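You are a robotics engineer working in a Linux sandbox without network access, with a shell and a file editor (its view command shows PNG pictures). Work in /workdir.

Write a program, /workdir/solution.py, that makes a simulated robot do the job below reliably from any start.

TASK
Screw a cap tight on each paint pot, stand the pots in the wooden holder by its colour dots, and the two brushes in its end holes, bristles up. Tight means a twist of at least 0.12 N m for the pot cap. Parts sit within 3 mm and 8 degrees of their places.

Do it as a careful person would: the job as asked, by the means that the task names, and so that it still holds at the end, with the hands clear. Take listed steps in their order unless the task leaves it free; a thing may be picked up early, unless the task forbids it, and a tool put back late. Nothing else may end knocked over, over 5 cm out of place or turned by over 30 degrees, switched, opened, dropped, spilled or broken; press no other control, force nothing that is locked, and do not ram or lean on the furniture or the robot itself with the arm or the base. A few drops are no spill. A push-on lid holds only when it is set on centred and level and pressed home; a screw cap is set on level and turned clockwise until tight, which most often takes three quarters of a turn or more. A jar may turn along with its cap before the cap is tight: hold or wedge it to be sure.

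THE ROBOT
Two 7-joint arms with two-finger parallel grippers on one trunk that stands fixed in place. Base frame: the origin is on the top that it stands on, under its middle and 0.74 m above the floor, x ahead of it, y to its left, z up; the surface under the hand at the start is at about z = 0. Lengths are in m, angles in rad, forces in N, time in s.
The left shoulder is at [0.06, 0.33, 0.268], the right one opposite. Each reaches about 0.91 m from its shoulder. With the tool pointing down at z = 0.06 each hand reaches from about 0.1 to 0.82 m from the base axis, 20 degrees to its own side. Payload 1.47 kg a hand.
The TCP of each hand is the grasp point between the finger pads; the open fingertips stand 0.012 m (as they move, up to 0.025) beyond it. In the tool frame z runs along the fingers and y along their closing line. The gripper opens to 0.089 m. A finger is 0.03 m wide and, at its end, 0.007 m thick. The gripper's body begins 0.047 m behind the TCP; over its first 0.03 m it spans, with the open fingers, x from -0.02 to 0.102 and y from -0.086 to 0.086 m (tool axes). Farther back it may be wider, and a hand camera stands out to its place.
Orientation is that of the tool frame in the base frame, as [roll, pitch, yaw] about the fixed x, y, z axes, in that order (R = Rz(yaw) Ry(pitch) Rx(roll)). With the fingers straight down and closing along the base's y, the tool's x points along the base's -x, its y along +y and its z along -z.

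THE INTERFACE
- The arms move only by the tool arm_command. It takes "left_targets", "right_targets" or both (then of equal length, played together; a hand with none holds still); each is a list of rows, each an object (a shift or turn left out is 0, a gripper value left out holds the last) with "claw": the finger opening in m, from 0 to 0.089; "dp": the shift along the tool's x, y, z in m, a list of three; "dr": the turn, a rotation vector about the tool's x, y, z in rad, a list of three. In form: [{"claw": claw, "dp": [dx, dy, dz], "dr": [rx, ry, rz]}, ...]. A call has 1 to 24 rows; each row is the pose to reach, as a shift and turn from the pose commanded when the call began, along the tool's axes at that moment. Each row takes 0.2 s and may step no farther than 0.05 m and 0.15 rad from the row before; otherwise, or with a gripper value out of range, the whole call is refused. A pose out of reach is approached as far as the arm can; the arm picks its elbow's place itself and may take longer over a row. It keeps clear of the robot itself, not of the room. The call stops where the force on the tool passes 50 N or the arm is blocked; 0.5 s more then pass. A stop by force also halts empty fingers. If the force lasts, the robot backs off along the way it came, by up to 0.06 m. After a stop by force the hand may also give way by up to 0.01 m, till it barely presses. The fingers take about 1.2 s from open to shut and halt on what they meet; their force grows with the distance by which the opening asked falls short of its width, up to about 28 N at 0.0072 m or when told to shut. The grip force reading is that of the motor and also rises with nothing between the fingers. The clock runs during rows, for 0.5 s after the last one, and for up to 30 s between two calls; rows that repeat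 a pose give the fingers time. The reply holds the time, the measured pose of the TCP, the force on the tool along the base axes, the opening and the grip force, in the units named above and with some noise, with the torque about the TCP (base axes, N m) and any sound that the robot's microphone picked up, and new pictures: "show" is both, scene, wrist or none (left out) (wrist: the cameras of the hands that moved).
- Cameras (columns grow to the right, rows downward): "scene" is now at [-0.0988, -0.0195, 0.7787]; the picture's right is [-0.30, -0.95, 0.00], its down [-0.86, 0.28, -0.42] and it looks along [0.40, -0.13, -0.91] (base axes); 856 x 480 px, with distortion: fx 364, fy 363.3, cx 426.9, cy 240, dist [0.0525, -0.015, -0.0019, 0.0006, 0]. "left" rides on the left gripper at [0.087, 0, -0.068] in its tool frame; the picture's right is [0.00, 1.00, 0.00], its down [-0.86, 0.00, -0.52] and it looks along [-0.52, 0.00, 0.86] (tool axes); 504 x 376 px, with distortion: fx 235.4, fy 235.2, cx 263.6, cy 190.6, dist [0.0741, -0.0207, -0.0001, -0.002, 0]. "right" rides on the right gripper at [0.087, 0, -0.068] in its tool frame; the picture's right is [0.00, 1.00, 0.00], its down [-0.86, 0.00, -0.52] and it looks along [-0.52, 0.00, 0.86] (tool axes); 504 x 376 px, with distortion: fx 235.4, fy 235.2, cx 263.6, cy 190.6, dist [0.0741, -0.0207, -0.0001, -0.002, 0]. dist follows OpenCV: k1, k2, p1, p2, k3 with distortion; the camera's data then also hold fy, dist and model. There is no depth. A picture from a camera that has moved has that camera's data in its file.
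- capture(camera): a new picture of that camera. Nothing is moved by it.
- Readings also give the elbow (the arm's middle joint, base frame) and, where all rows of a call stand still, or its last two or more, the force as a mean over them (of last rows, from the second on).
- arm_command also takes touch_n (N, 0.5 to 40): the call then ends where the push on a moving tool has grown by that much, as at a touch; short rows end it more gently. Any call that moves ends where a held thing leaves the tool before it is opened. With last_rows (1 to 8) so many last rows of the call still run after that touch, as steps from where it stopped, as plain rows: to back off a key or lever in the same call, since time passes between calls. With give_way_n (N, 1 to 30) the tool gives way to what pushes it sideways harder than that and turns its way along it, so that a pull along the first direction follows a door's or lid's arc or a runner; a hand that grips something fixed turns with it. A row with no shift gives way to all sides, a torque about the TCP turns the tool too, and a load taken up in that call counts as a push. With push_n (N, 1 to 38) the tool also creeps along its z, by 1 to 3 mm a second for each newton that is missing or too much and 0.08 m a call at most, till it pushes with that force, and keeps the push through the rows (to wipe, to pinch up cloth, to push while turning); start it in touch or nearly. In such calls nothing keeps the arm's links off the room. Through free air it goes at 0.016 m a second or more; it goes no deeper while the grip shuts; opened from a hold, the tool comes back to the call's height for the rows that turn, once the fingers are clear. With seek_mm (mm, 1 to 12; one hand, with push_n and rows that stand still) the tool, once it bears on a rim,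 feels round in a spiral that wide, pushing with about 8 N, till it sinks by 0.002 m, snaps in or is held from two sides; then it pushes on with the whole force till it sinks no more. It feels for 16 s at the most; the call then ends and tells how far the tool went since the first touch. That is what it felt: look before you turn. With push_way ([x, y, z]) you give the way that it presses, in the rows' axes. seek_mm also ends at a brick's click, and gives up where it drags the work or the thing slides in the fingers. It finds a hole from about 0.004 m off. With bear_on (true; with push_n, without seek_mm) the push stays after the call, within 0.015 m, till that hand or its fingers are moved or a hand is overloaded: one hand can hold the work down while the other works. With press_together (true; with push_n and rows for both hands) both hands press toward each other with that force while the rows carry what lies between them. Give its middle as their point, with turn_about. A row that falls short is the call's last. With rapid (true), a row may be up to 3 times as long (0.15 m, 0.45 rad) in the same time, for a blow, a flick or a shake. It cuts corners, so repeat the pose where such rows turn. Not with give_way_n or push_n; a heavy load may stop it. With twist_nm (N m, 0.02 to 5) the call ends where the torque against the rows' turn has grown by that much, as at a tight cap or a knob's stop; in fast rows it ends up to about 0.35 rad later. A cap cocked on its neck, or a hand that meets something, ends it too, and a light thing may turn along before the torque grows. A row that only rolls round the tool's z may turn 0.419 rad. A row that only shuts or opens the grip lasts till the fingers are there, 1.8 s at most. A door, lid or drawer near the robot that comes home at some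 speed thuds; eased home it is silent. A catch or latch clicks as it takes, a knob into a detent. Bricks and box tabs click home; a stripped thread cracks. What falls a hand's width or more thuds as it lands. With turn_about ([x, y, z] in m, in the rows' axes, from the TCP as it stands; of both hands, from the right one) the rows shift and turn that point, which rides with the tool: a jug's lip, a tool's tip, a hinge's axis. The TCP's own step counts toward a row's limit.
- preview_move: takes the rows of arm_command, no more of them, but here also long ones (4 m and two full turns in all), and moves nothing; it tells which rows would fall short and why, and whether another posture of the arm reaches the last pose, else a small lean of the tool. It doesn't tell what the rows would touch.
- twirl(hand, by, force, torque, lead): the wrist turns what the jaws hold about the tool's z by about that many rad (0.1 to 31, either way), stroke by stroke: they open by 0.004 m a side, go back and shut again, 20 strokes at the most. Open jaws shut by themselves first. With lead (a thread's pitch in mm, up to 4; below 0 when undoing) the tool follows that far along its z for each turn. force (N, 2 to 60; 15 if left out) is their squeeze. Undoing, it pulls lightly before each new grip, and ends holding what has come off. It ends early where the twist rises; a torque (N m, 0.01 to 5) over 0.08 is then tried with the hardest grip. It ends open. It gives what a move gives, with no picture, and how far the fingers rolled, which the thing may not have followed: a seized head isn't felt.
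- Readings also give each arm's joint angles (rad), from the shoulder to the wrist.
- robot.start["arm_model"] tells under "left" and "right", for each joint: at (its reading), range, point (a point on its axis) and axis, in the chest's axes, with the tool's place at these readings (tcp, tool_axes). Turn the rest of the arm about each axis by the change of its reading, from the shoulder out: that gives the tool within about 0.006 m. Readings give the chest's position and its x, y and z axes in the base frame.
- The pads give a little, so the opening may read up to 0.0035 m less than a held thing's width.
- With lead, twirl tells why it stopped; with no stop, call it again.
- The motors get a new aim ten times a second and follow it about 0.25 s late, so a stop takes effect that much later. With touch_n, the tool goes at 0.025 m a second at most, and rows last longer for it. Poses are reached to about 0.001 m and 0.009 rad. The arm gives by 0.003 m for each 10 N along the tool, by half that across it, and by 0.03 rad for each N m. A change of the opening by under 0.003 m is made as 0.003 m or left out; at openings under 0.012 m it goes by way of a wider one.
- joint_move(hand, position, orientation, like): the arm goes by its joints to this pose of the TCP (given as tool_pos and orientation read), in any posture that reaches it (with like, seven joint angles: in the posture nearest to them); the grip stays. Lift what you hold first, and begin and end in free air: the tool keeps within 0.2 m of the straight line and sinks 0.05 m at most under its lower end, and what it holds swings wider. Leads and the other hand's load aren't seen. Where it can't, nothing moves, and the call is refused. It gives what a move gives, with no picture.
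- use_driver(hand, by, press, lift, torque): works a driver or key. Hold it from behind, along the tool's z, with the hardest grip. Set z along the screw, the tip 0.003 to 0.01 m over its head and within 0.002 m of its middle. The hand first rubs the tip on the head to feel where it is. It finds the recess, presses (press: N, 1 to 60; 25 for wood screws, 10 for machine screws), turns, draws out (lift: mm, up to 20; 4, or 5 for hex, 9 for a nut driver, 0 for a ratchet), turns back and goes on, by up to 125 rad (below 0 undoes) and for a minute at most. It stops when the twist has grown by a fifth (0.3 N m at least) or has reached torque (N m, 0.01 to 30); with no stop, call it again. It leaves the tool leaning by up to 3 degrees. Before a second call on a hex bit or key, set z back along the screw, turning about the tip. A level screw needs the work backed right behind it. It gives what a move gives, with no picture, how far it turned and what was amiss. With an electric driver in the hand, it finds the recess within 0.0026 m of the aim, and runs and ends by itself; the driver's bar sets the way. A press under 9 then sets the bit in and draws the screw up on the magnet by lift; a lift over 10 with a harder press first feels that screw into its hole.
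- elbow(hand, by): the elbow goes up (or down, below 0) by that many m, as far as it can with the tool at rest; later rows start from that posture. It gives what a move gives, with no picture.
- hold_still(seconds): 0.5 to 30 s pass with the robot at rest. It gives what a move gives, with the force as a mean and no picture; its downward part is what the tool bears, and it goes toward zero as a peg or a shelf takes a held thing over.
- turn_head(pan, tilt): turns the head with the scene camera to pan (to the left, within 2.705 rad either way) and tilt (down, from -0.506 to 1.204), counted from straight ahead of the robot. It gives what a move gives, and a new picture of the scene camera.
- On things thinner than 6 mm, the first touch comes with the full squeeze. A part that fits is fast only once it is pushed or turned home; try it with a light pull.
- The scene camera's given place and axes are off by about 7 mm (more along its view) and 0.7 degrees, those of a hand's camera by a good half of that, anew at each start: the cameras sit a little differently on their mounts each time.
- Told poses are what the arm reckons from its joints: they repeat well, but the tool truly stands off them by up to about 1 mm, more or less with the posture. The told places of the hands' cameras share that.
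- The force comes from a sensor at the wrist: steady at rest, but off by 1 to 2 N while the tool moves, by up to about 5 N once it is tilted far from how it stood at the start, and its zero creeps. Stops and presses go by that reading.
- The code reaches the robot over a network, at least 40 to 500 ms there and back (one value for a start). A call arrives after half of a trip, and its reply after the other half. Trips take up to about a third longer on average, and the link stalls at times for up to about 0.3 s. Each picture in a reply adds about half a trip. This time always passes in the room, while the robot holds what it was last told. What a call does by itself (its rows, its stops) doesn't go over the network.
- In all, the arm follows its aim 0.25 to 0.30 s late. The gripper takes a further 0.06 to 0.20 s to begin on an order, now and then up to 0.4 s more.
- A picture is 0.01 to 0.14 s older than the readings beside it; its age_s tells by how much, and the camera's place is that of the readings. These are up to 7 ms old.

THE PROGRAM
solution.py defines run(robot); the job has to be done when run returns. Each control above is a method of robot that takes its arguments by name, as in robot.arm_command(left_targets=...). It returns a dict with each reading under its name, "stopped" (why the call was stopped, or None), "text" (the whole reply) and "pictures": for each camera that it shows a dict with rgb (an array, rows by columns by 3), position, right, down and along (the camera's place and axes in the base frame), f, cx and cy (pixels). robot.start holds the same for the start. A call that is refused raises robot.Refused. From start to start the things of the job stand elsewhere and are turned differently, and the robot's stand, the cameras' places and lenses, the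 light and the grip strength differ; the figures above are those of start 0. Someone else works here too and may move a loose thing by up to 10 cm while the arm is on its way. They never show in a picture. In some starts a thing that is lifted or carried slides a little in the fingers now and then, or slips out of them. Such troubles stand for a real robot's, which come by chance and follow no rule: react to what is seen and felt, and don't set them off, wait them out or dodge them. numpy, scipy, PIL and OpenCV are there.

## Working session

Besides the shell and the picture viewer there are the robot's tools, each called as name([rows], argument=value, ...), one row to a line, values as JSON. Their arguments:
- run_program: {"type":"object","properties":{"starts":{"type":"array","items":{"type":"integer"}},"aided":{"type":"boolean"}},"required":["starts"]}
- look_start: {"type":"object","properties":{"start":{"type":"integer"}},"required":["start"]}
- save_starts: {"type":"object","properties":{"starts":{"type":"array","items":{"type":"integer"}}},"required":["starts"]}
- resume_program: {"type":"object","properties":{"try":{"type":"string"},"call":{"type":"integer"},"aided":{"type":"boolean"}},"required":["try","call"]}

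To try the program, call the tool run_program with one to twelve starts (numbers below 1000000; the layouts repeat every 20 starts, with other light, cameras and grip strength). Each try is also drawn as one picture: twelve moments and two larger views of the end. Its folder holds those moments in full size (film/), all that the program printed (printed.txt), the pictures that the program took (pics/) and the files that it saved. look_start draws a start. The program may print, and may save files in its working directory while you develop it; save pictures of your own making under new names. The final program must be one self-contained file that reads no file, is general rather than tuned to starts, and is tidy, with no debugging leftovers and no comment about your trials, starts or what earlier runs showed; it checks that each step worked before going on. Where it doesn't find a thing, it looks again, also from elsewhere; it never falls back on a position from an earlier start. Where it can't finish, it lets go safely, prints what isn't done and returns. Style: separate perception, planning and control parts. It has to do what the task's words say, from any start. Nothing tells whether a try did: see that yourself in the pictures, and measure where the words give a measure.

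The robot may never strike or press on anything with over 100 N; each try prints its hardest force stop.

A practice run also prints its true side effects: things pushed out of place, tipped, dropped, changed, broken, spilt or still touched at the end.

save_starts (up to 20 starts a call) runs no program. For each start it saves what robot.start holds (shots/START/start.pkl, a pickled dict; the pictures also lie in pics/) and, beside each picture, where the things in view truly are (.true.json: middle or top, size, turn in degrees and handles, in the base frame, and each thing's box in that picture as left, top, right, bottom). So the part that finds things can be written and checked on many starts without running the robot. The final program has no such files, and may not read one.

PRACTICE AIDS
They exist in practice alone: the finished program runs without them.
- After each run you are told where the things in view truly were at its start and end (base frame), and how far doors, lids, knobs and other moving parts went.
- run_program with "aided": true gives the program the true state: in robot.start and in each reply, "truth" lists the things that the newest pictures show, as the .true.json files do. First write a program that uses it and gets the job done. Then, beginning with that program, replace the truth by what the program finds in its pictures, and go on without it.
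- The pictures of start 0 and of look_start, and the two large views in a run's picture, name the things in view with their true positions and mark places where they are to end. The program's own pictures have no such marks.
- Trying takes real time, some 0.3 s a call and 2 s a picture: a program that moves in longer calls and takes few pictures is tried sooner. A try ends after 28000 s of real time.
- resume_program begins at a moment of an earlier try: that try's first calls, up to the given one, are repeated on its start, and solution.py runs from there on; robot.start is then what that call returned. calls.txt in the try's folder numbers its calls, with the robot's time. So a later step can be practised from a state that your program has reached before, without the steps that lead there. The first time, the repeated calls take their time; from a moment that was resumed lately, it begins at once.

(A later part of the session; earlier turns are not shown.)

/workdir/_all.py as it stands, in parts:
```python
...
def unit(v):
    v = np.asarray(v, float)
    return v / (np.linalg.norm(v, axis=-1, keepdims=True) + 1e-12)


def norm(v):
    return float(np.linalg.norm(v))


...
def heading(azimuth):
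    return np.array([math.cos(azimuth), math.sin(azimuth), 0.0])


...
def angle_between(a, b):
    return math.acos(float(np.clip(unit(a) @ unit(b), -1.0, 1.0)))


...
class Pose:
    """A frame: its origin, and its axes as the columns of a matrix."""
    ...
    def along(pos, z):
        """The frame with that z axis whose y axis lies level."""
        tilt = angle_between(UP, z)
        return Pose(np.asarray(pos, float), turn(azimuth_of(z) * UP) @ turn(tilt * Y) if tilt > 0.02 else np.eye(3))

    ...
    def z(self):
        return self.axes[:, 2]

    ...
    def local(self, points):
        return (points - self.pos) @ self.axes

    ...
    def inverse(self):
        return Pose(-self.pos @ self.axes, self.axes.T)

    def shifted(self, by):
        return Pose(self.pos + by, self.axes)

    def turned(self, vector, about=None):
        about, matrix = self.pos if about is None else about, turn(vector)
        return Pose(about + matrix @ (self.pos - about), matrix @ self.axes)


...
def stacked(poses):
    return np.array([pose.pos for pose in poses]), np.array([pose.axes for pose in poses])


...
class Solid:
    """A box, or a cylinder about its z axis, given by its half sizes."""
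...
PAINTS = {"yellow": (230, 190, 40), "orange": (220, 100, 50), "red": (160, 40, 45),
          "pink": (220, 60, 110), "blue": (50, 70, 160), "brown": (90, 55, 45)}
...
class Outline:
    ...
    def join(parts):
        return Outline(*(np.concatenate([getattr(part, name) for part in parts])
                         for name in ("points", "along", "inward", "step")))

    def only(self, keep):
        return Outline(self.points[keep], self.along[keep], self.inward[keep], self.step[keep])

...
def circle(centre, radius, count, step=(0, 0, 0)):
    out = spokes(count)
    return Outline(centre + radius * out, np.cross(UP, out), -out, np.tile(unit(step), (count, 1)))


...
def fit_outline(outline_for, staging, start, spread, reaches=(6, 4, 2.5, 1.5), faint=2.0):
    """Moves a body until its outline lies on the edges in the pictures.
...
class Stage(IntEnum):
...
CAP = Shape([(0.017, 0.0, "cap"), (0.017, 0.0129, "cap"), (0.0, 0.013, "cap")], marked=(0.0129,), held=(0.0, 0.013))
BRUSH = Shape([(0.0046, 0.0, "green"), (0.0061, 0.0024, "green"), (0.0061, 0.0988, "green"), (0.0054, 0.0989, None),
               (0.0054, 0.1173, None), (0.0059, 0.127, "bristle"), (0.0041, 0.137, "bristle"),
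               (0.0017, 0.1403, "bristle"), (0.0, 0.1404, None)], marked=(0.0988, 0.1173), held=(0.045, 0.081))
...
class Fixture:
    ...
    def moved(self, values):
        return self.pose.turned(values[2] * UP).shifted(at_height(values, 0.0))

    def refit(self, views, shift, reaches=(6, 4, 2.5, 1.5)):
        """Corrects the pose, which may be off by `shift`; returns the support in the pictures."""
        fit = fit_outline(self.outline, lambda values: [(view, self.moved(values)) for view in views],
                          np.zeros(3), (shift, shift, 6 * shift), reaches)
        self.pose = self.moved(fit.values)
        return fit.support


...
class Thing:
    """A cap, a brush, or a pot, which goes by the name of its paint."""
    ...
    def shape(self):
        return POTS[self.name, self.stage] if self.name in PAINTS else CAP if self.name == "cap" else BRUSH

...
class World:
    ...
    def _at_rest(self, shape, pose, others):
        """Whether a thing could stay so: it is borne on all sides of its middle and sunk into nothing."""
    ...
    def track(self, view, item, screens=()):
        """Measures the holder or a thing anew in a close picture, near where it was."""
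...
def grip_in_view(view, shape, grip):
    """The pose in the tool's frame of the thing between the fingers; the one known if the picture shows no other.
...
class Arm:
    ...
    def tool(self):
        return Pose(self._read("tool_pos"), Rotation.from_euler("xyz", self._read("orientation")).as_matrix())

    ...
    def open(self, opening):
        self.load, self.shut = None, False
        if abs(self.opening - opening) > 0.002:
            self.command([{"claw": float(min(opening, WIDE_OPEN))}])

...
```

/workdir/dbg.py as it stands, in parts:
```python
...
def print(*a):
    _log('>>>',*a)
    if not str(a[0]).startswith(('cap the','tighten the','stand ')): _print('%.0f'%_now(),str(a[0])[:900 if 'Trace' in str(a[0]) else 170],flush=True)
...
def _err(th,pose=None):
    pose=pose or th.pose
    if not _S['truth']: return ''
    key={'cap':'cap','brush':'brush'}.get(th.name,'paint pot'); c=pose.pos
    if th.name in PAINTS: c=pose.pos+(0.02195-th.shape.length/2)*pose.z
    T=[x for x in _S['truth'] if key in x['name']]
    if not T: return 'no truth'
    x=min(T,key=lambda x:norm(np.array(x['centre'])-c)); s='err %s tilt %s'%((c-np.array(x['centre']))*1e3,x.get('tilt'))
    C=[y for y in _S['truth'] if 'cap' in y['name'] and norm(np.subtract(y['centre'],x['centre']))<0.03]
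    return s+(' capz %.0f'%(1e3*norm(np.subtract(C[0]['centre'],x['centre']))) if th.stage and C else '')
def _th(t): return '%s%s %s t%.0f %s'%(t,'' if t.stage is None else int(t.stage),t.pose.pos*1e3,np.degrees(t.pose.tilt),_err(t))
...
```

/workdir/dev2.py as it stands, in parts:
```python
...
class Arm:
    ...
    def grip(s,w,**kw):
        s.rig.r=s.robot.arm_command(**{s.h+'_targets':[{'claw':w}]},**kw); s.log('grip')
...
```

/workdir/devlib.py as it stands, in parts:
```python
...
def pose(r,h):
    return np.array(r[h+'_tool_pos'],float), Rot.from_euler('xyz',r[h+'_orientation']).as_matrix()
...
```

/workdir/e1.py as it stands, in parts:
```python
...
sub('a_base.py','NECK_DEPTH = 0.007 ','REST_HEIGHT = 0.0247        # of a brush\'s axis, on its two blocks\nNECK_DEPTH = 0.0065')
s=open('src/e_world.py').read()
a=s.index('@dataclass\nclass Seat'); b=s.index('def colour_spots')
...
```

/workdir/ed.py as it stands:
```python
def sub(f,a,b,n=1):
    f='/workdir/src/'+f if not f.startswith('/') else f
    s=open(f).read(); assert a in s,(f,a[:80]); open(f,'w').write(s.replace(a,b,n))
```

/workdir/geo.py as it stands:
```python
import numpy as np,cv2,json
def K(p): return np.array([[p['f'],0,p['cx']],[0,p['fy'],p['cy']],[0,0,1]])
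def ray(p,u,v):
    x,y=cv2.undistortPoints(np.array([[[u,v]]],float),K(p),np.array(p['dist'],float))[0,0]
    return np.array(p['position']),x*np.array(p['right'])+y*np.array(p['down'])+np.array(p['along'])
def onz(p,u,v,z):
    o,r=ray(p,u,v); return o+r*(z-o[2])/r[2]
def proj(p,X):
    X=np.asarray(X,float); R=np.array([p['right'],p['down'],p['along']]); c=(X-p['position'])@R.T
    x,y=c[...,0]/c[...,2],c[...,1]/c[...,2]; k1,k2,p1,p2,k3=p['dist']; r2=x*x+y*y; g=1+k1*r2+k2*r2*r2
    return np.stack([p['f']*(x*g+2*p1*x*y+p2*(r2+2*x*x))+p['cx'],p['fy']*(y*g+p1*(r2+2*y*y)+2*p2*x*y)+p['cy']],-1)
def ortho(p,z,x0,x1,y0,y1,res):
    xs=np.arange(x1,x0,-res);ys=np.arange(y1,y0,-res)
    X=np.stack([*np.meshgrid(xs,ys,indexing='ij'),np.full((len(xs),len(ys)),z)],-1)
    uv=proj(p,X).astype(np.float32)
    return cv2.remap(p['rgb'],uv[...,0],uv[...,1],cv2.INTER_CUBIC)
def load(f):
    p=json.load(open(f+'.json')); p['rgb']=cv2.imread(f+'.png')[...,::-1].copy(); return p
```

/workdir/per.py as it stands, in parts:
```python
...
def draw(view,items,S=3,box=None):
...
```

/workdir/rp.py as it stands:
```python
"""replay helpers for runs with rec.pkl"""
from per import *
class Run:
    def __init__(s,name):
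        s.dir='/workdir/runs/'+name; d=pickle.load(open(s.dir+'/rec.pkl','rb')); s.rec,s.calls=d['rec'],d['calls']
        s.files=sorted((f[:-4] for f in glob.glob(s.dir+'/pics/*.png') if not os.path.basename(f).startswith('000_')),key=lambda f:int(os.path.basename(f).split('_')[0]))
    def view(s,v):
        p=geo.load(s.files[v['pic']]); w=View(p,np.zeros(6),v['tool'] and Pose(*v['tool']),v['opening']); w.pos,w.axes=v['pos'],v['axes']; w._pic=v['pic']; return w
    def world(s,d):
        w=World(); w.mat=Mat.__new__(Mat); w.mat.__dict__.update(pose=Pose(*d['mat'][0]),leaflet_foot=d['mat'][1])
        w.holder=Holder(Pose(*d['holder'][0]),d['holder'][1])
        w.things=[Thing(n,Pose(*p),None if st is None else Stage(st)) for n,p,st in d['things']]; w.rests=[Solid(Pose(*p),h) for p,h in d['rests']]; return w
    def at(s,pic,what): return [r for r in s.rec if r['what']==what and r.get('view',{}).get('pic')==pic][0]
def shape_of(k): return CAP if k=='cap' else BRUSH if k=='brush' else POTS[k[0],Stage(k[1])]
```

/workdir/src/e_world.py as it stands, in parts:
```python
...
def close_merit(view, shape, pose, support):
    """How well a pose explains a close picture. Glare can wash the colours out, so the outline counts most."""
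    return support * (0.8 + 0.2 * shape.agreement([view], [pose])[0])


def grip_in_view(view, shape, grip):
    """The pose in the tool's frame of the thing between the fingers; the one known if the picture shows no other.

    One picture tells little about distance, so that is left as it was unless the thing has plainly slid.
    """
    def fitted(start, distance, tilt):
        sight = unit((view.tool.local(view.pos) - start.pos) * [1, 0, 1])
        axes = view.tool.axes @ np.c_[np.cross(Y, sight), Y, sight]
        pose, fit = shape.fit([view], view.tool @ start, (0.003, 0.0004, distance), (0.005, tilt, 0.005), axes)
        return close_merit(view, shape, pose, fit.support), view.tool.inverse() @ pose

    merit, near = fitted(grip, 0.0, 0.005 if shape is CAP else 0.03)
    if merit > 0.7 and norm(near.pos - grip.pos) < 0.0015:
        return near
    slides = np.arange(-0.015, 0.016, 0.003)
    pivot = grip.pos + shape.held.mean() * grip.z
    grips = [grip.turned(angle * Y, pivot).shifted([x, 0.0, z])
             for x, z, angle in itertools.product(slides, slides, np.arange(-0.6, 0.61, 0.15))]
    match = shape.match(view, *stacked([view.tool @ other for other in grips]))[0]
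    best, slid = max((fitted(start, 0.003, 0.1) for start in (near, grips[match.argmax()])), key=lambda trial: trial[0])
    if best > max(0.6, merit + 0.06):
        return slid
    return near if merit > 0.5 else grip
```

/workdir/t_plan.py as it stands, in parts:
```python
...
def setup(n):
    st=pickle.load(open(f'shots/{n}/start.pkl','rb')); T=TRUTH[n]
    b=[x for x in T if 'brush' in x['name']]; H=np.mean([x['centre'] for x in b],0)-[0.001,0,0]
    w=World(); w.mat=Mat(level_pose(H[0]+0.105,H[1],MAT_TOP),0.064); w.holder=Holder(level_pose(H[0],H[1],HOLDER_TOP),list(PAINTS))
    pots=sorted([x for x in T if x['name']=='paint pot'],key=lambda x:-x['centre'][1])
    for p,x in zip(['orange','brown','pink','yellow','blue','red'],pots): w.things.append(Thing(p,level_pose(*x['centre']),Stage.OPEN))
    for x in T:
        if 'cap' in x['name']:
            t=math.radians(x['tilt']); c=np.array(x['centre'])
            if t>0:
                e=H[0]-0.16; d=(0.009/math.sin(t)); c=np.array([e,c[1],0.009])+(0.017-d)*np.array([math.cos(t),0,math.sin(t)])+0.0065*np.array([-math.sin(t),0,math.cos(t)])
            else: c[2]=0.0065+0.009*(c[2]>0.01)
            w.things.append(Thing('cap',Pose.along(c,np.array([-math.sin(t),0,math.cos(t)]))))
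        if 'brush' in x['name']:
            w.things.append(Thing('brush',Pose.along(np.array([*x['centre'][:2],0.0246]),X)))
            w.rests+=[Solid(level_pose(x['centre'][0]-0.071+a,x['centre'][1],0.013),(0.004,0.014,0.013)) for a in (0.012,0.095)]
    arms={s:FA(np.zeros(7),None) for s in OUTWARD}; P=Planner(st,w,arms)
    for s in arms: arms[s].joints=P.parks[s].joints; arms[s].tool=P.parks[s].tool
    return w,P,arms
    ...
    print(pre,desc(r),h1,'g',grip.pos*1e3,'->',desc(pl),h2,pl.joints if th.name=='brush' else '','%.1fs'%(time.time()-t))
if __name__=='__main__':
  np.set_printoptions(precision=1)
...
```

```bash
cd /workdir && cat > t_1.py <<'EOF'
from rp import *
ims=[]
def crop(v,items): return draw(v,items,S=4,box=440)
for name,pics in (('017_start0',(82,84,85)),('017_start9',(27,28,29))):
    R=Run(name)
    for p in pics:
        r=R.at(p,'track'); v=R.view(r['view']); w=R.world(r['world']); t=w.things[r['item']]
        try: w.track(v,t)
        except Setback as e: print(p,e)
        ims.append(crop(v,[(t.shape.outline,t.pose)]))
R=Run('017_start9')
for p in (45,46,47):
    r=R.at(p,'grip'); v=R.view(r['view']); g=grip_in_view(v,CAP,Pose(*r['grip']))
    ims.append(crop(v,[(CAP.outline,v.tool@g)]))
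cv2.imwrite('m.png',np.vstack([np.hstack(ims[i:i+3]) for i in (0,3,6)]))
EOF
python3 t_1.py
```

```text
85 the blue pot is not where it was
29 the orange pot is not where it was
```

View /workdir/m.png

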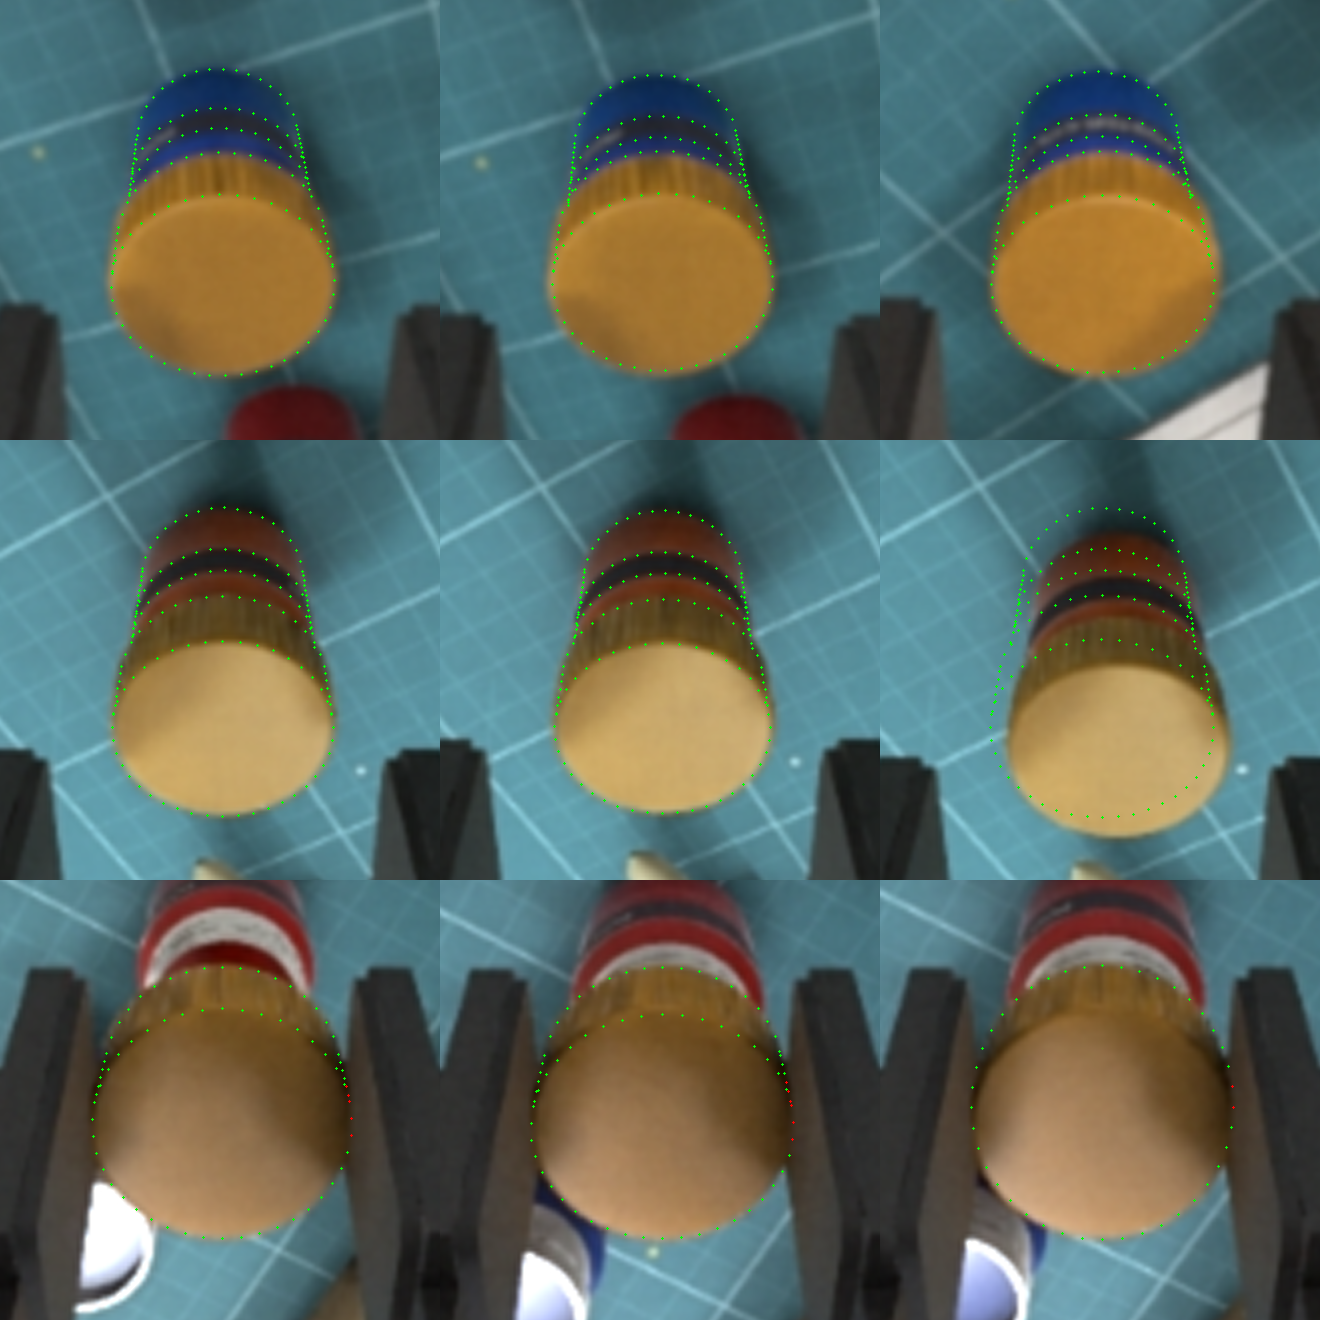

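```bash
cd /workdir/runs && for r in 017_start0 017_start9 017_start22; do echo $r; grep -o '>>> [a-z]* [a-z]* [a-z]*\|lower: [A-Z]\|feel_in: [A-Z]\|SLID\|UNSEEN\|tighten: .*' $r/log.txt | tr '\n' ' ' | sed 's/>>> /\n/g; s/lower: //g' | cut -c1-120 | paste -sd'|' ; done; sed -n 1,58p ../src/d_holder.py; sed -n 110,140p ../src/d_holder.py
```

```text
017_start0
|cap the yellow T |tighten the yellow tighten: -0/-0 19/19 21/22 56/57 T |cap the orange T T |tighten the orange tighten: 1/4 18/19 20/25 53/58 T |cap the red |setback while trying |cap the red T |tighten the red tighten: -2/-2 19/21 22/22 52/51 T |cap the pink T |tighten the pink tighten: -1/-1 16/19 22/27 41/38 T |cap the blue T |tighten the blue |setback while trying |tighten the blue tighten: -1/-2 18/16 22/21 55/53 T |cap the brown T |tighten the brown tighten: 2/1 8/5 20/18 22/22 54/55 T |stand the yellow T |stand the orange T |stand the red T |stand the pink T |stand the blue T |stand the brown T |stand a brush F F F feel_in: T |stand a brush F UNSEEN F UNSEEN F UNSEEN feel_in: T |stand a brush |setback while trying |stand a brush |setback while trying |stand a brush |setback while trying |stand a brush |setback while trying 
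017_start9
|cap the yellow T |tighten the yellow tighten: 1/2 10/11 21/23 23/24 50/50 T |cap the orange T |tighten the orange |setback while trying |tighten the orange tighten: -1/0 3/1 2/-2 2/1 3/3 3/2 3/3 -0/1 12/14 22/21 22/14 48/47 T |cap the red F SLID |setback while trying F F F F SLID F F |cap the red T |tighten the red tighten: 1/1 19/19 21/22 53/55 T |cap the pink T |tighten the pink tighten: 1/-0 18/17 21/19 46/47 T |cap the blue T |tighten the blue SLID tighten: -0/0 1/3 2/3 2/4 1/0 2/1 2/2 0/1 3/3 2/1 2/2 2/2 2/2 5/6 0/0 18/19 21/22 48/50 T |cap the brown T |tighten the brown tighten: 1/-0 16/11 35/26 T |stand the yellow T |stand the orange T |stand the red F T |stand the pink T |stand the blue T |stand the brown F F F feel_in: T |stand a brush F F F feel_in: T |stand a brush F F F feel_in: T |stand a brush |setback while trying |stand a brush |setback while trying |stand a brush |setback while trying |stand a brush |setback while trying 
017_start22
|cap the yellow T |tighten the yellow tighten: -1/1 3/-0 3/2 4/6 4/3 3/3 4/5 2/3 18/19 22/24 32/35 T |cap the orange T |tighten the orange tighten: 0/7 17/24 22/22 41/45 T |cap the red T |tighten the red tighten: 0/-2 6/2 20/15 40/38 T |cap the pink T |tighten the pink tighten: -0/-3 3/4 14/6 21/9 44/35 T |cap the blue T |tighten the blue tighten: -2/-1 18/18 22/24 51/52 T |cap the brown T |tighten the brown UNSEEN SLID tighten: 1/-0 4/4 4/3 3/4 3/3 4/4 4/-3 3/4 3/-3 4/2 4/1 4/4 4/0 4/-2 1/-5 9/5 20/13 30/26 |stand the yellow T |stand the orange T |stand the red T |stand the pink T |stand the blue T |stand the brown F T |stand a brush F F F feel_in: T |stand a brush F F F feel_in: T 


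def level_grid(x_range, y_range, z, cell):
    return np.stack(np.broadcast_arrays(np.arange(*x_range, cell)[:, None], np.arange(*y_range, cell), z), -1)


def seen_colour(views, colour, points):
    """How much each point looks like a colour, as a mean over the pictures that show it."""
    shown = np.array([view.shows(points) for view in views])
    return np.sum(shown * [view.like(colour, points) for view in views], 0) / np.maximum(shown.sum(0), 1)


def find_rectangle(image, grid, size, yaws, border):
    """The pose of the rectangle that has the most of an image just inside its edge and the least just outside."""
    cell = grid[1, 0, 0] - grid[0, 0, 0]
    reach = cell * math.ceil((norm(size) / 2 + border) / cell)
    offsets = level_grid((-reach, reach + cell / 2), (-reach, reach + cell / 2), 0.0, cell)
    found = []
    for yaw in yaws:
        outside = np.max(np.abs(offsets @ turn(yaw * UP))[..., :2] - size / 2, -1)
        kernel = np.select([outside > border, outside > 0, outside > -border], [0.0, -1.0, 1.0], 0.2)
        score = cv2.filter2D(image.astype(np.float32), -1, kernel, borderType=cv2.BORDER_CONSTANT)
        found.append((score.max(), level_pose(*grid.reshape(-1, 3)[score.argmax()], yaw)))
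    return max(found, key=lambda item: item[0])[1]


class Fixture:
    """Something that lies level at a known height."""
    pose: Pose

    def outline(self, eye):
        raise NotImplementedError

    def moved(self, values):
        return self.pose.turned(values[2] * UP).shifted(at_height(values, 0.0))

    def refit(self, views, shift, reaches=(6, 4, 2.5, 1.5)):
        """Corrects the pose, which may be off by `shift`; returns the support in the pictures."""
        fit = fit_outline(self.outline, lambda values: [(view, self.moved(values)) for view in views],
                          np.zeros(3), (shift, shift, 6 * shift), reaches)
        self.pose = self.moved(fit.values)
        return fit.support


@dataclass(eq=False)
class Mat(Fixture):
    """The cutting mat; its frame lies in the middle of its top. The leaflet stands on its far part."""
    pose: Pose
    leaflet_foot: float = 0.0

    @classmethod
    def find(cls, views):
        grid = level_grid((0.0, 1.0), (-0.7, 0.7), MAT_TOP, 0.005)
        mat = cls(find_rectangle(seen_colour(views, "mat", grid), grid, MAT_SIZE, np.radians(range(-30, 31, 2)), 0.02))
        if mat.refit(views, 0.006) < 0.3:
            return None
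        strips = level_grid((-MAT_SIZE[0] / 2, MAT_SIZE[0] / 2), (-0.17, 0.17), 0.0, 0.002)
        bare = seen_colour(views, "mat", mat.pose.place(strips)).mean(1) > 0.35
            parts.append(segment(side * depth * X + width * Y, side * depth * X - width * Y, 60, -side * X, to_wood))
            parts.append(segment(side * width * Y + depth * X, side * width * Y - depth * X, 14, -side * Y, to_wood))
        return Outline.join(parts)

    @property
    def solid(self):
        return Solid(self.pose.shifted(-HOLDER_SIZE[2] / 2 * UP), tuple(HOLDER_SIZE / 2))


def hand_camera_mount(views, mat, rough):
    """How a hand's camera sits on its mount, from pictures of the holder from several sides; None if they disagree."""
    def fit_from(holder):
        return fit_outline(holder.outline,
                           lambda values: [(view.remounted(values[:6]), holder.moved(values[6:])) for view in views],
                           np.zeros(9), [0.005] * 3 + [0.008] * 3 + [0.01, 0.01, 0.02], (14, 12, 10, 7, 5, 3, 2, 1.5))

    guesses = itertools.chain([rough], (Holder.find([view], mat, rough.paints) for view in views))
    return next((fit.values[:6] for fit in map(fit_from, filter(None, guesses)) if fit.support > 0.75), None)


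def scene_camera_mount(view, fixtures, shift):
    """How the scene camera sits on its mount, from things whose places are known and that it sees about `shift` off."""
    def outline(eye):
        return Outline.join([item.outline(item.pose.local(eye)).placed(item.pose) for item in fixtures])

    start = np.r_[view.told_axes @ -shift, np.zeros(3)]
    return fit_outline(outline, lambda values: [(view.remounted(values), level_pose(0, 0, 0))],
                       start, [0.01] * 3 + [0.015] * 3).values
```

```bash
cd /workdir && cat > t_rp.py <<'EOF'
"""python3 t_rp.py track|grip [shift mm] runs... : replays the close looks"""
from rp import *
from multiprocessing import Pool
what=sys.argv[1]; PERT=float(sys.argv[2]); names=sys.argv[3:]
def truth_of(name,shape,pose,truth):
    key={'cap':'cap','brush':'brush'}.get(name,'paint pot'); c=pose.pos
    if name in PAINTS: c=pose.pos+(0.02195-shape.length/2)*pose.z
    T=[x for x in truth if key in x['name']]
    if not T: return None
    x=min(T,key=lambda x:norm(np.array(x['centre'])-c))
    C=[y for y in truth if 'cap' in y['name'] and norm(np.subtract(y['centre'],x['centre']))<0.03]
    return (c-x['centre'])*1e3,x.get('tilt'),(1e3*norm(np.subtract(C[0]['centre'],x['centre'])) if C and name in PAINTS else 0)
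def old_stage(st,name): return st if st!=2 or not name.startswith('017') else int(Stage.SCREWED)
def one(name):
    R=Run(name); out=[]; rng=np.random.default_rng(1)
    for r in R.rec:
        if r['what']!=what or r.get('item',0) is None: continue
        v=R.view(r['view']); t0=time.process_time()
        if what=='track':
            r['world']['things']=[(n,p,old_stage(s,name)) for n,p,s in r['world']['things']]
            w=R.world(r['world']); t=w.things[r['item']]; t.pose=t.pose.shifted(PERT*1e-3*heading(rng.uniform(0,6.28)))
            try: w.track(v,t,[Solid(Pose(*p),h,True) for p,h in r['screens']]); ok=True
            except Setback as e: ok=False
            e=truth_of(t.name,t.shape,t.pose,r['truth']); out.append((name,v._pic,t.name,t.stage and int(t.stage),ok,np.degrees(t.pose.tilt),e,time.process_time()-t0))
        else:
            k=r['shape']; k=k if isinstance(k,str) else (k[0],old_stage(k[1],name)); sh=shape_of(k); g0=Pose(*r['grip']); a=rng.uniform(0,6.28)
            g1=g0.shifted(PERT*1e-3*np.array([np.cos(a),0,np.sin(a)])) if PERT>=0 else g0.turned(np.radians(PERT)*np.sign(np.cos(a))*Y,g0.pos+sh.held.mean()*g0.z)
            g=grip_in_view(v,sh,g1,*r.get('args',())); P=v.tool@g; nm=k if isinstance(k,str) else k[0]
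            e=truth_of(nm,sh,P,r['truth']); out.append((name,v._pic,nm,None,norm(g.pos-g0.pos)<0.0015 and angle_between(g.z,g0.z)<0.05,np.degrees(P.tilt),e,time.process_time()-t0))
    return out
if __name__=='__main__':
    with Pool(2) as p: res=sum(p.map(one,names),[])
    bad=0
    for n,p,nm,st,ok,tilt,e,dt in res:
        if e is None: continue
        if not ok or norm(e[0][:2])>2.2 or abs(e[0][2])>2 or abs(tilt-e[1])>3.5:
            bad+=1
            if bad<=int(os.environ.get('N',30)): print(n,p,nm,st,'' if ok else 'FAIL/CHANGED','t%.0f'%tilt,e[0],'true tilt',e[1],'capz %.0f'%e[2])
    for kind in ('cap','brush','pot'):
        E=np.array([r[6][0] for r in res if r[6] and (r[2]==kind or (kind=='pot' and r[2] in PAINTS))])
        if len(E): print(kind,len(E),'rms',np.sqrt((E**2).mean(0)))
    print('bad',bad,'of',len(res),'time %.2f'%np.mean([r[7] for r in res]))
    if what=='track': print(sorted(Counter((r[3],round(r[6][2])) for r in res if r[3] and r[6]).items()))
EOF
RUNS="017_start0 017_start9 017_start22 017_start37"; time python3 t_rp.py track 0 $RUNS; python3 t_rp.py grip 0 $RUNS
```

```text
017_start0 16 yellow 1  t2 [-0.44 -0.42 -2.15] true tilt 0 capz 19
017_start0 17 yellow 1  t2 [ 0.64  0.33 -2.32] true tilt 0 capz 19
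017_start0 35 orange 1  t2 [ 0.93 -2.1  -2.24] true tilt 0 capz 19
017_start0 58 red 1  t2 [-0.86 -0.35 -2.07] true tilt 0 capz 19
017_start0 59 red 1  t2 [ 0.28 -0.14 -2.42] true tilt 0 capz 19
017_start0 85 blue 2 FAIL/CHANGED t0 [ 0.05 -0.79 -0.05] true tilt 0 capz 19
017_start0 95 blue 1  t2 [-0.25 -1.15 -2.27] true tilt 0 capz 19
017_start0 107 brown 1  t2 [ 0.34 -0.09 -2.14] true tilt 0 capz 19
017_start0 108 brown 1  t2 [ 0.82 -0.5  -2.42] true tilt 0 capz 19
017_start9 17 yellow 1  t2 [-0.17 -1.45 -2.33] true tilt 0 capz 19
017_start9 28 orange 1  t0 [-2.03  1.24 -2.9 ] true tilt 0 capz 20
017_start9 29 orange 1 FAIL/CHANGED t0 [ 2.97  1.24 -2.9 ] true tilt 0 capz 19
017_start9 48 red 0 FAIL/CHANGED t0 [-0.78  0.97 -0.05] true tilt 0 capz 0
017_start9 70 red 1  t2 [-0.03 -1.09 -2.31] true tilt 0 capz 19
017_start9 84 pink 1  t2 [-0.44 -1.46 -2.38] true tilt 0 capz 19
017_start9 85 pink 1  t2 [ 0.53 -0.75 -2.32] true tilt 0 capz 19
017_start9 96 blue 2  t1 [0.94 0.54 4.36] true tilt 0 capz 21
017_start9 108 brown 1  t1 [-0.6  -0.12 -2.39] true tilt 0 capz 19
017_start9 109 brown 1  t2 [ 0.02 -0.42 -2.37] true tilt 0 capz 19
017_start22 40 red 1  t2 [ 0.46 -0.62 -2.28] true tilt 0 capz 19
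017_start22 51 pink 1  t1 [-2.28 -0.68 -2.86] true tilt 0 capz 20
017_start22 64 blue 1  t2 [ 1.02 -0.64 -2.2 ] true tilt 0 capz 19
017_start22 65 blue 1  t2 [ 1.85  0.05 -2.57] true tilt 0 capz 19
017_start22 78 brown 2  t1 [-1.31  1.22  4.56] true tilt 0 capz 21
cap 28 rms [0.58 0.62 0.5 ]
brush 6 rms [0.84 0.54 0.3 ]
pot 162 rms [0.8  0.71 1.04]
bad 24 of 196 time 0.10
[((1, 19), 20), ((1, 20), 3), ((1, 21), 28), ((1, 22), 24), ((2, 18), 33), ((2, 19), 11), ((2, 21), 2)]
017_start0 66 cap None FAIL/CHANGED t2 [ 0.32 -1.03  0.69] true tilt 0 capz 0
017_start0 78 cap None FAIL/CHANGED t1 [ 0.25 -0.89  0.6 ] true tilt 0 capz 0
017_start0 145 brush None  t91 [-2.51 -0.9  -0.97] true tilt 90 capz 0
017_start0 148 brush None  t0 [ 0.29 -0.14 -2.05] true tilt 3 capz 0
017_start9 46 cap None FAIL/CHANGED t3 [-1.   -0.09  0.81] true tilt 0 capz 0
017_start9 47 cap None FAIL/CHANGED t34 [-0.53  0.51  0.74] true tilt 2 capz 0
017_start9 48 cap None  t0 [-0.25  0.47  0.09] true tilt 32 capz 0
017_start9 49 cap None  t0 [-0.87  0.13  0.59] true tilt 32 capz 0
017_start9 50 cap None  t0 [-0.22 -0.06  0.89] true tilt 31 capz 0
017_start9 51 cap None  t0 [-1.02  0.32  0.89] true tilt 28 capz 0
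017_start9 52 cap None  t0 [-0.58  1.11  0.99] true tilt 28 capz 0
017_start9 53 cap None FAIL/CHANGED t0 [-0.56  0.34  2.66] true tilt 24 capz 0
017_start9 54 cap None  t0 [-0.42  0.63  2.76] true tilt 24 capz 0
017_start9 97 blue None FAIL/CHANGED t1 [ 0.14 -1.31  2.27] true tilt 0 capz 20
017_start9 98 blue None  t1 [1.35 0.32 2.76] true tilt 0 capz 20
017_start9 148 brush None  t1 [ 0.78  3.12 -1.78] true tilt 2 capz 0
017_start9 149 brush None  t1 [ 0.36  3.15 -2.01] true tilt 4 capz 0
017_start9 154 brush None  t2 [ 1.13 -2.18 -0.53] true tilt 1 capz 0
017_start22 79 brown None  t0 [-0.56 -1.8   5.03] true tilt 0 capz 20
017_start22 80 brown None FAIL/CHANGED t1 [-0.93 -0.46  1.11] true tilt 0 capz 19
017_start22 81 brown None FAIL/CHANGED t1 [-1.31  0.   -0.63] true tilt 2 capz 18
017_start22 109 brush None  t91 [-2.6   0.07 -0.85] true tilt 90 capz 0
017_start22 110 brush None FAIL/CHANGED t1 [-1.73 -0.74  1.5 ] true tilt 1 capz 0
017_start22 122 brush None  t1 [ 2.09 -1.98 -1.25] true tilt 3 capz 0
017_start37 10 cap None FAIL/CHANGED t19 [0.52 1.14 0.9 ] true tilt 19 capz 0
017_start37 82 cap None FAIL/CHANGED t28 [ 0.38 -1.11 -0.11] true tilt 28 capz 0
cap 83 rms [0.82 0.81 0.78]
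brush 37 rms [1.06 1.25 0.97]
pot 114 rms [0.8  0.6  0.79]
bad 26 of 234 time 0.04
real	0m15.341s
user	0m23.379s
sys	0m0.294s
```

```bash
cd /workdir && cp -r src src_bak3 && cat ed.py && cat > e3.py <<'EOF'
from ed import sub
sub('c_shape','''    OPEN = 0
    CAPPED = 1       # the cap rests on the neck
    SCREWED = 2      # the cap is run down its thread
''','''    """Where a pot's cap is: off, resting on the neck, or in one of three even steps down its thread."""
    OPEN, CAPPED, STARTED, NEARLY_DOWN, SCREWED = range(5)
''')
sub('c_shape',"    rim = 0.0372 if stage == Stage.CAPPED else 0.0333\n","    rim = np.interp(stage, (Stage.CAPPED, Stage.SCREWED), (0.0372, 0.0333))\n")
sub('d_holder','''    def refit(self, views, shift, reaches=(6, 4, 2.5, 1.5)):
        """Corrects the pose, which may be off by `shift`; returns the support in the pictures."""
        fit = fit_outline(self.outline, lambda values: [(view, self.moved(values)) for view in views],
                          np.zeros(3), (shift, shift, 6 * shift), reaches)
        self.pose = self.moved(fit.values)
        return fit.support
''','''    def refit(self, views, shift):
        """Corrects the pose, which may be off by `shift`; returns the support in the pictures."""
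        return self._fit(views, self.outline, (shift, shift, 6 * shift))

    def centre_on(self, view, spot):
        """Shifts the pose so that it is most exact round a spot, given in its own frame."""
        def nearby(eye):
            outline = self.outline(eye)
            return outline.only(np.hypot(*(outline.points - spot).T[:2]) < 0.04)

        self._fit([view], nearby, (0.002, 0.002, 1e-6))

    def _fit(self, views, outline, spread):
        fit = fit_outline(outline, lambda values: [(view, self.moved(values)) for view in views], np.zeros(3), spread)
        self.pose = self.moved(fit.values)
        return fit.support
''')
sub('d_holder',"circle(c, 0.0065, 16, darker)","circle(c, 0.0065, 24, darker)")
sub('e_world',"[Thing(paint, stage=stage) for stage in Stage]","[Thing(paint, stage=stage) for stage in (Stage.OPEN, Stage.CAPPED, Stage.SCREWED)]")
sub('e_world','''        trials = [(0.08 + 0.25 * (shape is BRUSH or self._at_rest(shape, pose, views[0].screens)), pose, fit) for pose, fit in level]
        trials += [(0.25 * (shape is BRUSH or self._at_rest(shape, pose, views[0].screens)), pose, fit) for pose, fit in free]
        _, pose, fit = max(trials, key=lambda trial: trial[0] + trial[2].support)
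        return Pose.along(pose.pos, pose.z * np.sign(pose.z[2])) if shape is CAP else pose, fit.support
''','''        trials = [(odds * fit.support * (1.0 if shape is BRUSH or self._at_rest(shape, pose, views[0].screens) else 0.7), pose)
                  for odds, fits in ((1.0, level), (0.9, free)) for pose, fit in fits]
        support, pose = max(trials, key=lambda trial: trial[0])
        return Pose.along(pose.pos, pose.z * np.sign(pose.z[2])) if shape is CAP else pose, support
''')
sub('e_world',"stages = (Stage.CAPPED, Stage.SCREWED) if item.stage == Stage.CAPPED else (item.stage,)","stages = [stage for stage in Stage if stage >= item.stage] if item.stage else [item.stage]")
EOF
python3 e3.py && RUNS="017_start0 017_start9 017_start22 017_start37"; sed -i "s/def old_stage(st,name): return st if st!=2 or not name.startswith('017') else int(Stage.SCREWED)/def old_stage(st,name): return st if st!=2 or not name.startswith('017') else (1 if what=='track' else 4)/" t_rp.py;  python3 t_rp.py track 0 $RUNS; python3 t_rp.py track 4 $RUNS;  python3 t_rp.py track 9 $RUNS
```

```text
def sub(f,a,b,n=1):
    f='/workdir/src/'+f if not f.startswith('/') else f
    s=open(f).read(); assert a in s,(f,a[:80]); open(f,'w').write(s.replace(a,b,n))
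bad 0 of 0 time nan
[]
bad 0 of 0 time nan
[]
bad 0 of 0 time nan
[]Traceback (most recent call last):
  File "/workdir/e3.py", line 2, in <module>
    sub('c_shape','''    OPEN = 0
    ~~~^^^^^^^^^^^^^^^^^^^^^^^^^^
        CAPPED = 1       # the cap rests on the neck
        ^^^^^^^^^^^^^^^^^^^^^^^^^^^^^^^^^^^^^^^^^^^^
    ...<2 lines>...
        OPEN, CAPPED, STARTED, NEARLY_DOWN, SCREWED = range(5)
        ^^^^^^^^^^^^^^^^^^^^^^^^^^^^^^^^^^^^^^^^^^^^^^^^^^^^^^
    ''')
    ^^^^
  File "/workdir/ed.py", line 3, in sub
    s=open(f).read(); assert a in s,(f,a[:80]); open(f,'w').write(s.replace(a,b,n))
      ~~~~^^^
FileNotFoundError: [Errno 2] No such file or directory: '/workdir/src/c_shape'
numpy/_core/fromnumeric.py:3860: RuntimeWarning: Mean of empty slice.
  return _methods._mean(a, axis=axis, dtype=dtype,
numpy/_core/_methods.py:144: RuntimeWarning: invalid value encountered in scalar divide
  ret = ret.dtype.type(ret / rcount)
numpy/_core/fromnumeric.py:3860: RuntimeWarning: Mean of empty slice.
  return _methods._mean(a, axis=axis, dtype=dtype,
numpy/_core/_methods.py:144: RuntimeWarning: invalid value encountered in scalar divide
  ret = ret.dtype.type(ret / rcount)
numpy/_core/fromnumeric.py:3860: RuntimeWarning: Mean of empty slice.
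  return _methods._mean(a, axis=axis, dtype=dtype,
numpy/_core/_methods.py:144: RuntimeWarning: invalid value encountered in scalar divide
  ret = ret.dtype.type(ret / rcount)
```

```bash
cd /workdir && cat > ed.py <<'EOF'
def sub(f,a,b,n=1):
    f='/workdir/src/'+f.removesuffix('.py')+'.py' if not f.startswith('/') else f
    s=open(f).read(); assert a in s,(f,a[:80]); open(f,'w').write(s.replace(a,b,n))
EOF
python3 e3.py; RUNS="017_start0 017_start9 017_start22 017_start37"; python3 t_rp.py track 0 $RUNS; python3 t_rp.py track 4 $RUNS;  python3 t_rp.py track 9 $RUNS
```

```text
017_start9 48 red 0 FAIL/CHANGED t0 [-0.78  0.97 -0.05] true tilt 0 capz 0
cap 28 rms [0.58 0.62 0.5 ]
brush 6 rms [0.84 0.54 0.3 ]
pot 162 rms [0.73 0.65 0.26]
bad 1 of 196 time 0.15
[((1, 21), 2), ((1, 22), 24), ((2, 20), 3), ((2, 21), 28), ((3, 18), 2), ((3, 19), 30), ((4, 18), 31), ((4, 19), 1)]
017_start0 137 brush None FAIL/CHANGED t90 [-0.22  3.27 -0.3 ] true tilt 90 capz 0
017_start9 48 red 0 FAIL/CHANGED t0 [-1.54  4.9  -0.05] true tilt 0 capz 0
017_start9 104 brown 1 FAIL/CHANGED t0 [ 1.95 -4.28 -0.05] true tilt 0 capz 22
cap 28 rms [0.57 0.62 0.5 ]
brush 6 rms [0.84 1.41 0.3 ]
pot 162 rms [0.74 0.83 0.23]
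bad 3 of 196 time 0.21
[((1, 21), 2), ((1, 22), 24), ((2, 19), 1), ((2, 20), 3), ((2, 21), 28), ((3, 18), 1), ((3, 19), 29), ((4, 18), 32), ((4, 19), 1)]
017_start9 48 red 0  t0 [-4.12  8.83 -0.05] true tilt 0 capz 0
017_start22 83 yellow 1 FAIL/CHANGED t0 [ 3.79 -9.28 -2.  ] true tilt 0 capz 18
017_start22 87 orange 1 FAIL/CHANGED t0 [-2.56 -8.61 -2.  ] true tilt 0 capz 18
cap 28 rms [0.57 0.62 0.52]
brush 6 rms [0.84 0.54 0.3 ]
pot 162 rms [0.86 1.37 0.33]
bad 3 of 196 time 0.23
[((1, 18), 2), ((1, 21), 2), ((1, 22), 24), ((2, 19), 1), ((2, 20), 3), ((2, 21), 28), ((3, 18), 1), ((3, 19), 29), ((4, 18), 30), ((4, 19), 1)]
```

```bash
cd /workdir && python3 - <<'EOF'
s=open('src/e_world.py').read()
i=s.index('def grip_in_view')
s=s[:i]+'''def grip_in_view(view, shape, grip, measured):
    """The pose in the tool's frame of the thing between the fingers.

    Edges behind the thing can lead a fit astray, so a grip that has been `measured` is kept while it explains the
    picture about as well. One picture tells little about distance; that changes only if the thing has plainly slid.
    """
    def fitted(start, across, distance, tilt):
        sight = unit((view.tool.local(view.pos) - start.pos) * [1, 0, 1])
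        axes = view.tool.axes @ np.c_[np.cross(Y, sight), Y, sight]
        aside = min(across, 0.0004)
        pose, fit = shape.fit([view], view.tool @ start, (across, aside, distance), (12 * aside, tilt, 12 * aside), axes)
        found = view.tool.inverse() @ pose
        return close_merit(view, shape, pose, fit.support) - 0.4 * angle_between(found.z, grip.z), found

    kept, _ = fitted(grip, 0.0, 0.0, 0.0)
    merit, near = fitted(grip, 0.003, 0.0, 0.005 if shape is CAP else 0.03)
    trials = [(0.5, grip), (kept + 0.14 * measured, grip), (merit + 0.06, near)]
    if max(kept, merit) < 0.7 or norm(near.pos - grip.pos) > 0.0015:
        slides = np.arange(-0.015, 0.016, 0.003)
        pivot = grip.pos + shape.held.mean() * grip.z
        grips = [grip.turned(angle * Y, pivot).shifted([x, 0.0, z])
                 for x, z, angle in itertools.product(slides, slides, np.arange(-0.6, 0.61, 0.15))]
        match = shape.match(view, *stacked([view.tool @ other for other in grips]))[0]
        trials += [fitted(start, 0.003, 0.003, 0.1) for start in (near, grips[match.argmax()])]
    return max(trials, key=lambda trial: trial[0])[1]
'''
open('src/e_world.py','w').write(s)
s=open('t_rp.py').read()
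s=s.replace("g=grip_in_view(v,sh,g1,*r.get('args',()))","meas=r.get('measured',last is not None and last[0]==k and last[1]); g=grip_in_view(v,sh,g1,meas); last=(k,True)")
s=s.replace("        if r['what']!=what or","        if r['what']=='track' and r['item'] is not None and not r['screens']: last=None\n        if r['what']!=what or").replace("out=[]; rng","out=[]; last=None; rng")
s=s.replace("norm(g.pos-g0.pos)<0.0015 and angle_between(g.z,g0.z)<0.05,","norm(g.pos-g0.pos)<0.002 and angle_between(g.z,g0.z)<0.05,").replace("e=truth_of(nm,sh,P,r['truth']);","e=truth_of(nm,sh,P,r['truth']); nm2=nm;")
s=s.replace("        v=R.view(r['view']); t0","        if (name=='017_start9' and 47<r['view']['pic']<55) or (name,r['view']['pic']) in (('017_start9',97),('017_start9',98),('017_start22',79),('017_start22',80),('017_start22',81)): continue\n        v=R.view(r['view']); t0")
open('t_rp.py','w').write(s)
EOF
RUNS="017_start0 017_start9 017_start22 017_start37"; python3 t_rp.py grip 0 $RUNS; N=12 python3 t_rp.py grip 3 $RUNS;  N=12 python3 t_rp.py grip -10 $RUNS
```

```text
017_start0 145 brush None  t91 [-2.51 -0.9  -0.97] true tilt 90 capz 0
017_start0 148 brush None  t0 [ 0.29 -0.14 -2.05] true tilt 3 capz 0
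017_start9 148 brush None  t0 [ 0.27  2.22 -1.35] true tilt 2 capz 0
017_start9 149 brush None  t0 [-0.05  2.18 -1.55] true tilt 4 capz 0
017_start9 154 brush None  t2 [ 1.13 -2.18 -0.53] true tilt 1 capz 0
017_start22 109 brush None  t91 [-2.6   0.07 -0.84] true tilt 90 capz 0
017_start22 110 brush None  t0 [-1.81 -1.74 -0.03] true tilt 1 capz 0
cap 76 rms [0.81 0.86 0.63]
brush 37 rms [1.04 1.09 0.84]
pot 109 rms [0.79 0.58 0.54]
bad 7 of 222 time 0.05
017_start0 25 cap None FAIL/CHANGED t0 [-1.69 -1.54  0.12] true tilt 0 capz 0
017_start0 27 cap None FAIL/CHANGED t0 [-0.42 -0.94 -0.  ] true tilt 0 capz 0
017_start0 41 cap None  t1 [-0.68 -2.34 -0.35] true tilt 0 capz 0
017_start0 62 red None  t1 [-2.18  0.83 -0.85] true tilt 0 capz 18
017_start0 76 pink None  t1 [-2.34  0.03 -1.18] true tilt 1 capz 18
017_start0 78 cap None FAIL/CHANGED t0 [-1.26 -0.87 -0.73] true tilt 0 capz 0
017_start0 104 cap None FAIL/CHANGED t0 [-0.32 -1.82  1.69] true tilt 0 capz 0
017_start0 116 yellow None FAIL/CHANGED t0 [1.04 1.44 1.92] true tilt 0 capz 17
017_start0 119 orange None FAIL/CHANGED t0 [-0.01 -0.93 -1.64] true tilt 1 capz 17
017_start0 122 red None FAIL/CHANGED t0 [-1.78 -0.72 -2.01] true tilt 0 capz 17
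017_start0 141 brush None FAIL/CHANGED t0 [ 0.06 -2.26 -1.37] true tilt 1 capz 0
017_start0 146 brush None FAIL/CHANGED t1 [-0.43 -1.1   1.94] true tilt 0 capz 0
cap 76 rms [1.06 1.05 1.1 ]
brush 37 rms [0.97 1.62 1.29]
pot 109 rms [0.91 0.86 1.23]
bad 55 of 222 time 0.09
017_start0 24 cap None FAIL/CHANGED t10 [ 1.32 -1.8  -0.72] true tilt 0 capz 0
017_start0 98 blue None FAIL/CHANGED t0 [-0.73 -0.88  2.7 ] true tilt 0 capz 18
017_start0 104 cap None FAIL/CHANGED t10 [-0.7   0.1  -0.44] true tilt 0 capz 0
017_start0 114 yellow None FAIL/CHANGED t1 [-2.16 -0.6  -1.34] true tilt 0 capz 18
017_start0 132 blue None  t1 [-1.36 -1.96 -0.6 ] true tilt 1 capz 18
017_start0 138 brush None FAIL/CHANGED t100 [ 0.25 -1.58 -2.07] true tilt 90 capz 0
017_start0 139 brush None FAIL/CHANGED t10 [-0.89 -1.98  0.5 ] true tilt 0 capz 0
017_start0 142 brush None FAIL/CHANGED t10 [-0.77 -2.21  0.73] true tilt 0 capz 0
017_start0 145 brush None FAIL/CHANGED t80 [-3.   -0.23  1.27] true tilt 90 capz 0
017_start0 146 brush None FAIL/CHANGED t10 [-0.31  1.63 -0.72] true tilt 0 capz 0
017_start0 147 brush None FAIL/CHANGED t10 [ 0.02  0.05 -0.99] true tilt 2 capz 0
017_start0 148 brush None FAIL/CHANGED t10 [ 0.29  1.11 -2.16] true tilt 3 capz 0
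cap 76 rms [1.12 0.96 1.61]
brush 37 rms [1.1  1.51 1.09]
pot 109 rms [0.86 0.87 0.83]
bad 60 of 222 time 0.10
```

```bash
cd /workdir && cat > t_1.py <<'EOF'
from rp import *
import per,inspect
src=open('src/e_world.py').read(); src=src[src.index('def grip_in_view'):].replace("return max(trials, key=lambda trial: trial[0])[1]","return trials")
exec(src)
R=Run('017_start0')
for p in (138,139,142,145,146):
  for ang in (3,-3,10,-10):
    r=R.at(p,'grip'); v=R.view(r['view']); g0=Pose(*r['grip']); g1=g0.turned(np.radians(ang)*Y,g0.pos+BRUSH.held.mean()*g0.z)
    T=grip_in_view(v,BRUSH,g1,True)
    print(p,ang,' | '.join('%.2f %.1fd %.1fmm'%(m,np.degrees(angle_between(g.z,g0.z)),norm(g.pos-g0.pos)*1e3) for m,g in T[1:]))
EOF
python3 t_1.py
```

```text
138 3 0.43 3.0d 0.4mm | 0.69 0.2d 1.1mm | 0.66 0.4d 1.5mm | 0.38 6.4d 6.5mm
138 -3 0.42 3.0d 0.4mm | 0.49 1.6d 0.9mm | 0.57 0.4d 1.0mm | 0.34 8.3d 4.1mm
138 10 0.41 10.0d 1.3mm | 0.37 9.0d 0.6mm | 0.46 6.8d 3.9mm | 0.56 3.1d 3.2mm
138 -10 0.37 10.0d 1.3mm | 0.31 11.5d 0.9mm | 0.34 9.0d 4.9mm | 0.21 11.1d 6.2mm
139 3 0.45 3.0d 0.4mm | 0.67 0.2d 0.3mm | 0.63 0.1d 0.6mm | 0.63 1.3d 1.1mm
139 -3 0.50 3.0d 0.4mm | 0.56 2.8d 1.7mm | 0.62 2.5d 2.3mm | 0.63 1.5d 1.1mm
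139 10 0.40 10.0d 1.3mm | 0.45 8.4d 0.5mm | 0.42 8.5d 3.0mm | 0.61 0.8d 1.1mm
139 -10 0.36 10.0d 1.3mm | 0.31 13.5d 0.7mm | 0.30 13.4d 3.4mm | 0.31 6.2d 3.9mm
142 3 0.44 3.0d 0.4mm | 0.72 0.1d 0.1mm | 0.69 0.4d 0.6mm | 0.69 0.1d 0.8mm
142 -3 0.54 3.0d 0.4mm | 0.67 1.3d 0.9mm | 0.64 1.5d 1.1mm | 0.61 1.5d 1.5mm
142 10 0.42 10.0d 1.3mm | 0.49 8.9d 0.6mm | 0.48 8.4d 3.0mm | 0.67 0.4d 1.0mm
142 -10 0.38 10.0d 1.3mm | 0.45 11.8d 1.9mm | 0.41 9.6d 5.0mm | 0.48 3.6d 2.9mm
145 3 0.39 3.0d 0.4mm | 0.62 0.1d 0.8mm | 0.73 0.2d 1.6mm | 0.49 4.6d 4.9mm
145 -3 0.36 3.0d 0.4mm | 0.77 0.7d 1.3mm
145 10 0.35 10.0d 1.3mm | 0.41 7.7d 1.0mm | 0.38 6.7d 3.1mm | 0.29 17.9d 14.5mm
145 -10 0.36 10.0d 1.3mm | 0.35 9.2d 1.1mm | 0.42 6.9d 5.7mm | 0.24 7.4d 5.0mm
146 3 0.39 3.0d 0.4mm | 0.52 0.9d 0.6mm | 0.51 1.1d 1.6mm | 0.18 19.4d 9.8mm
146 -3 0.45 3.0d 0.4mm | 0.60 1.7d 0.3mm | 0.53 1.1d 1.4mm | 0.29 10.3d 8.9mm
146 10 0.38 10.0d 1.3mm | 0.36 10.5d 0.4mm | 0.36 10.1d 4.6mm | 0.31 14.5d 8.6mm
146 -10 0.37 10.0d 1.3mm | 0.39 10.8d 1.0mm | 0.36 9.4d 2.3mm | 0.28 10.6d 9.0mm
```

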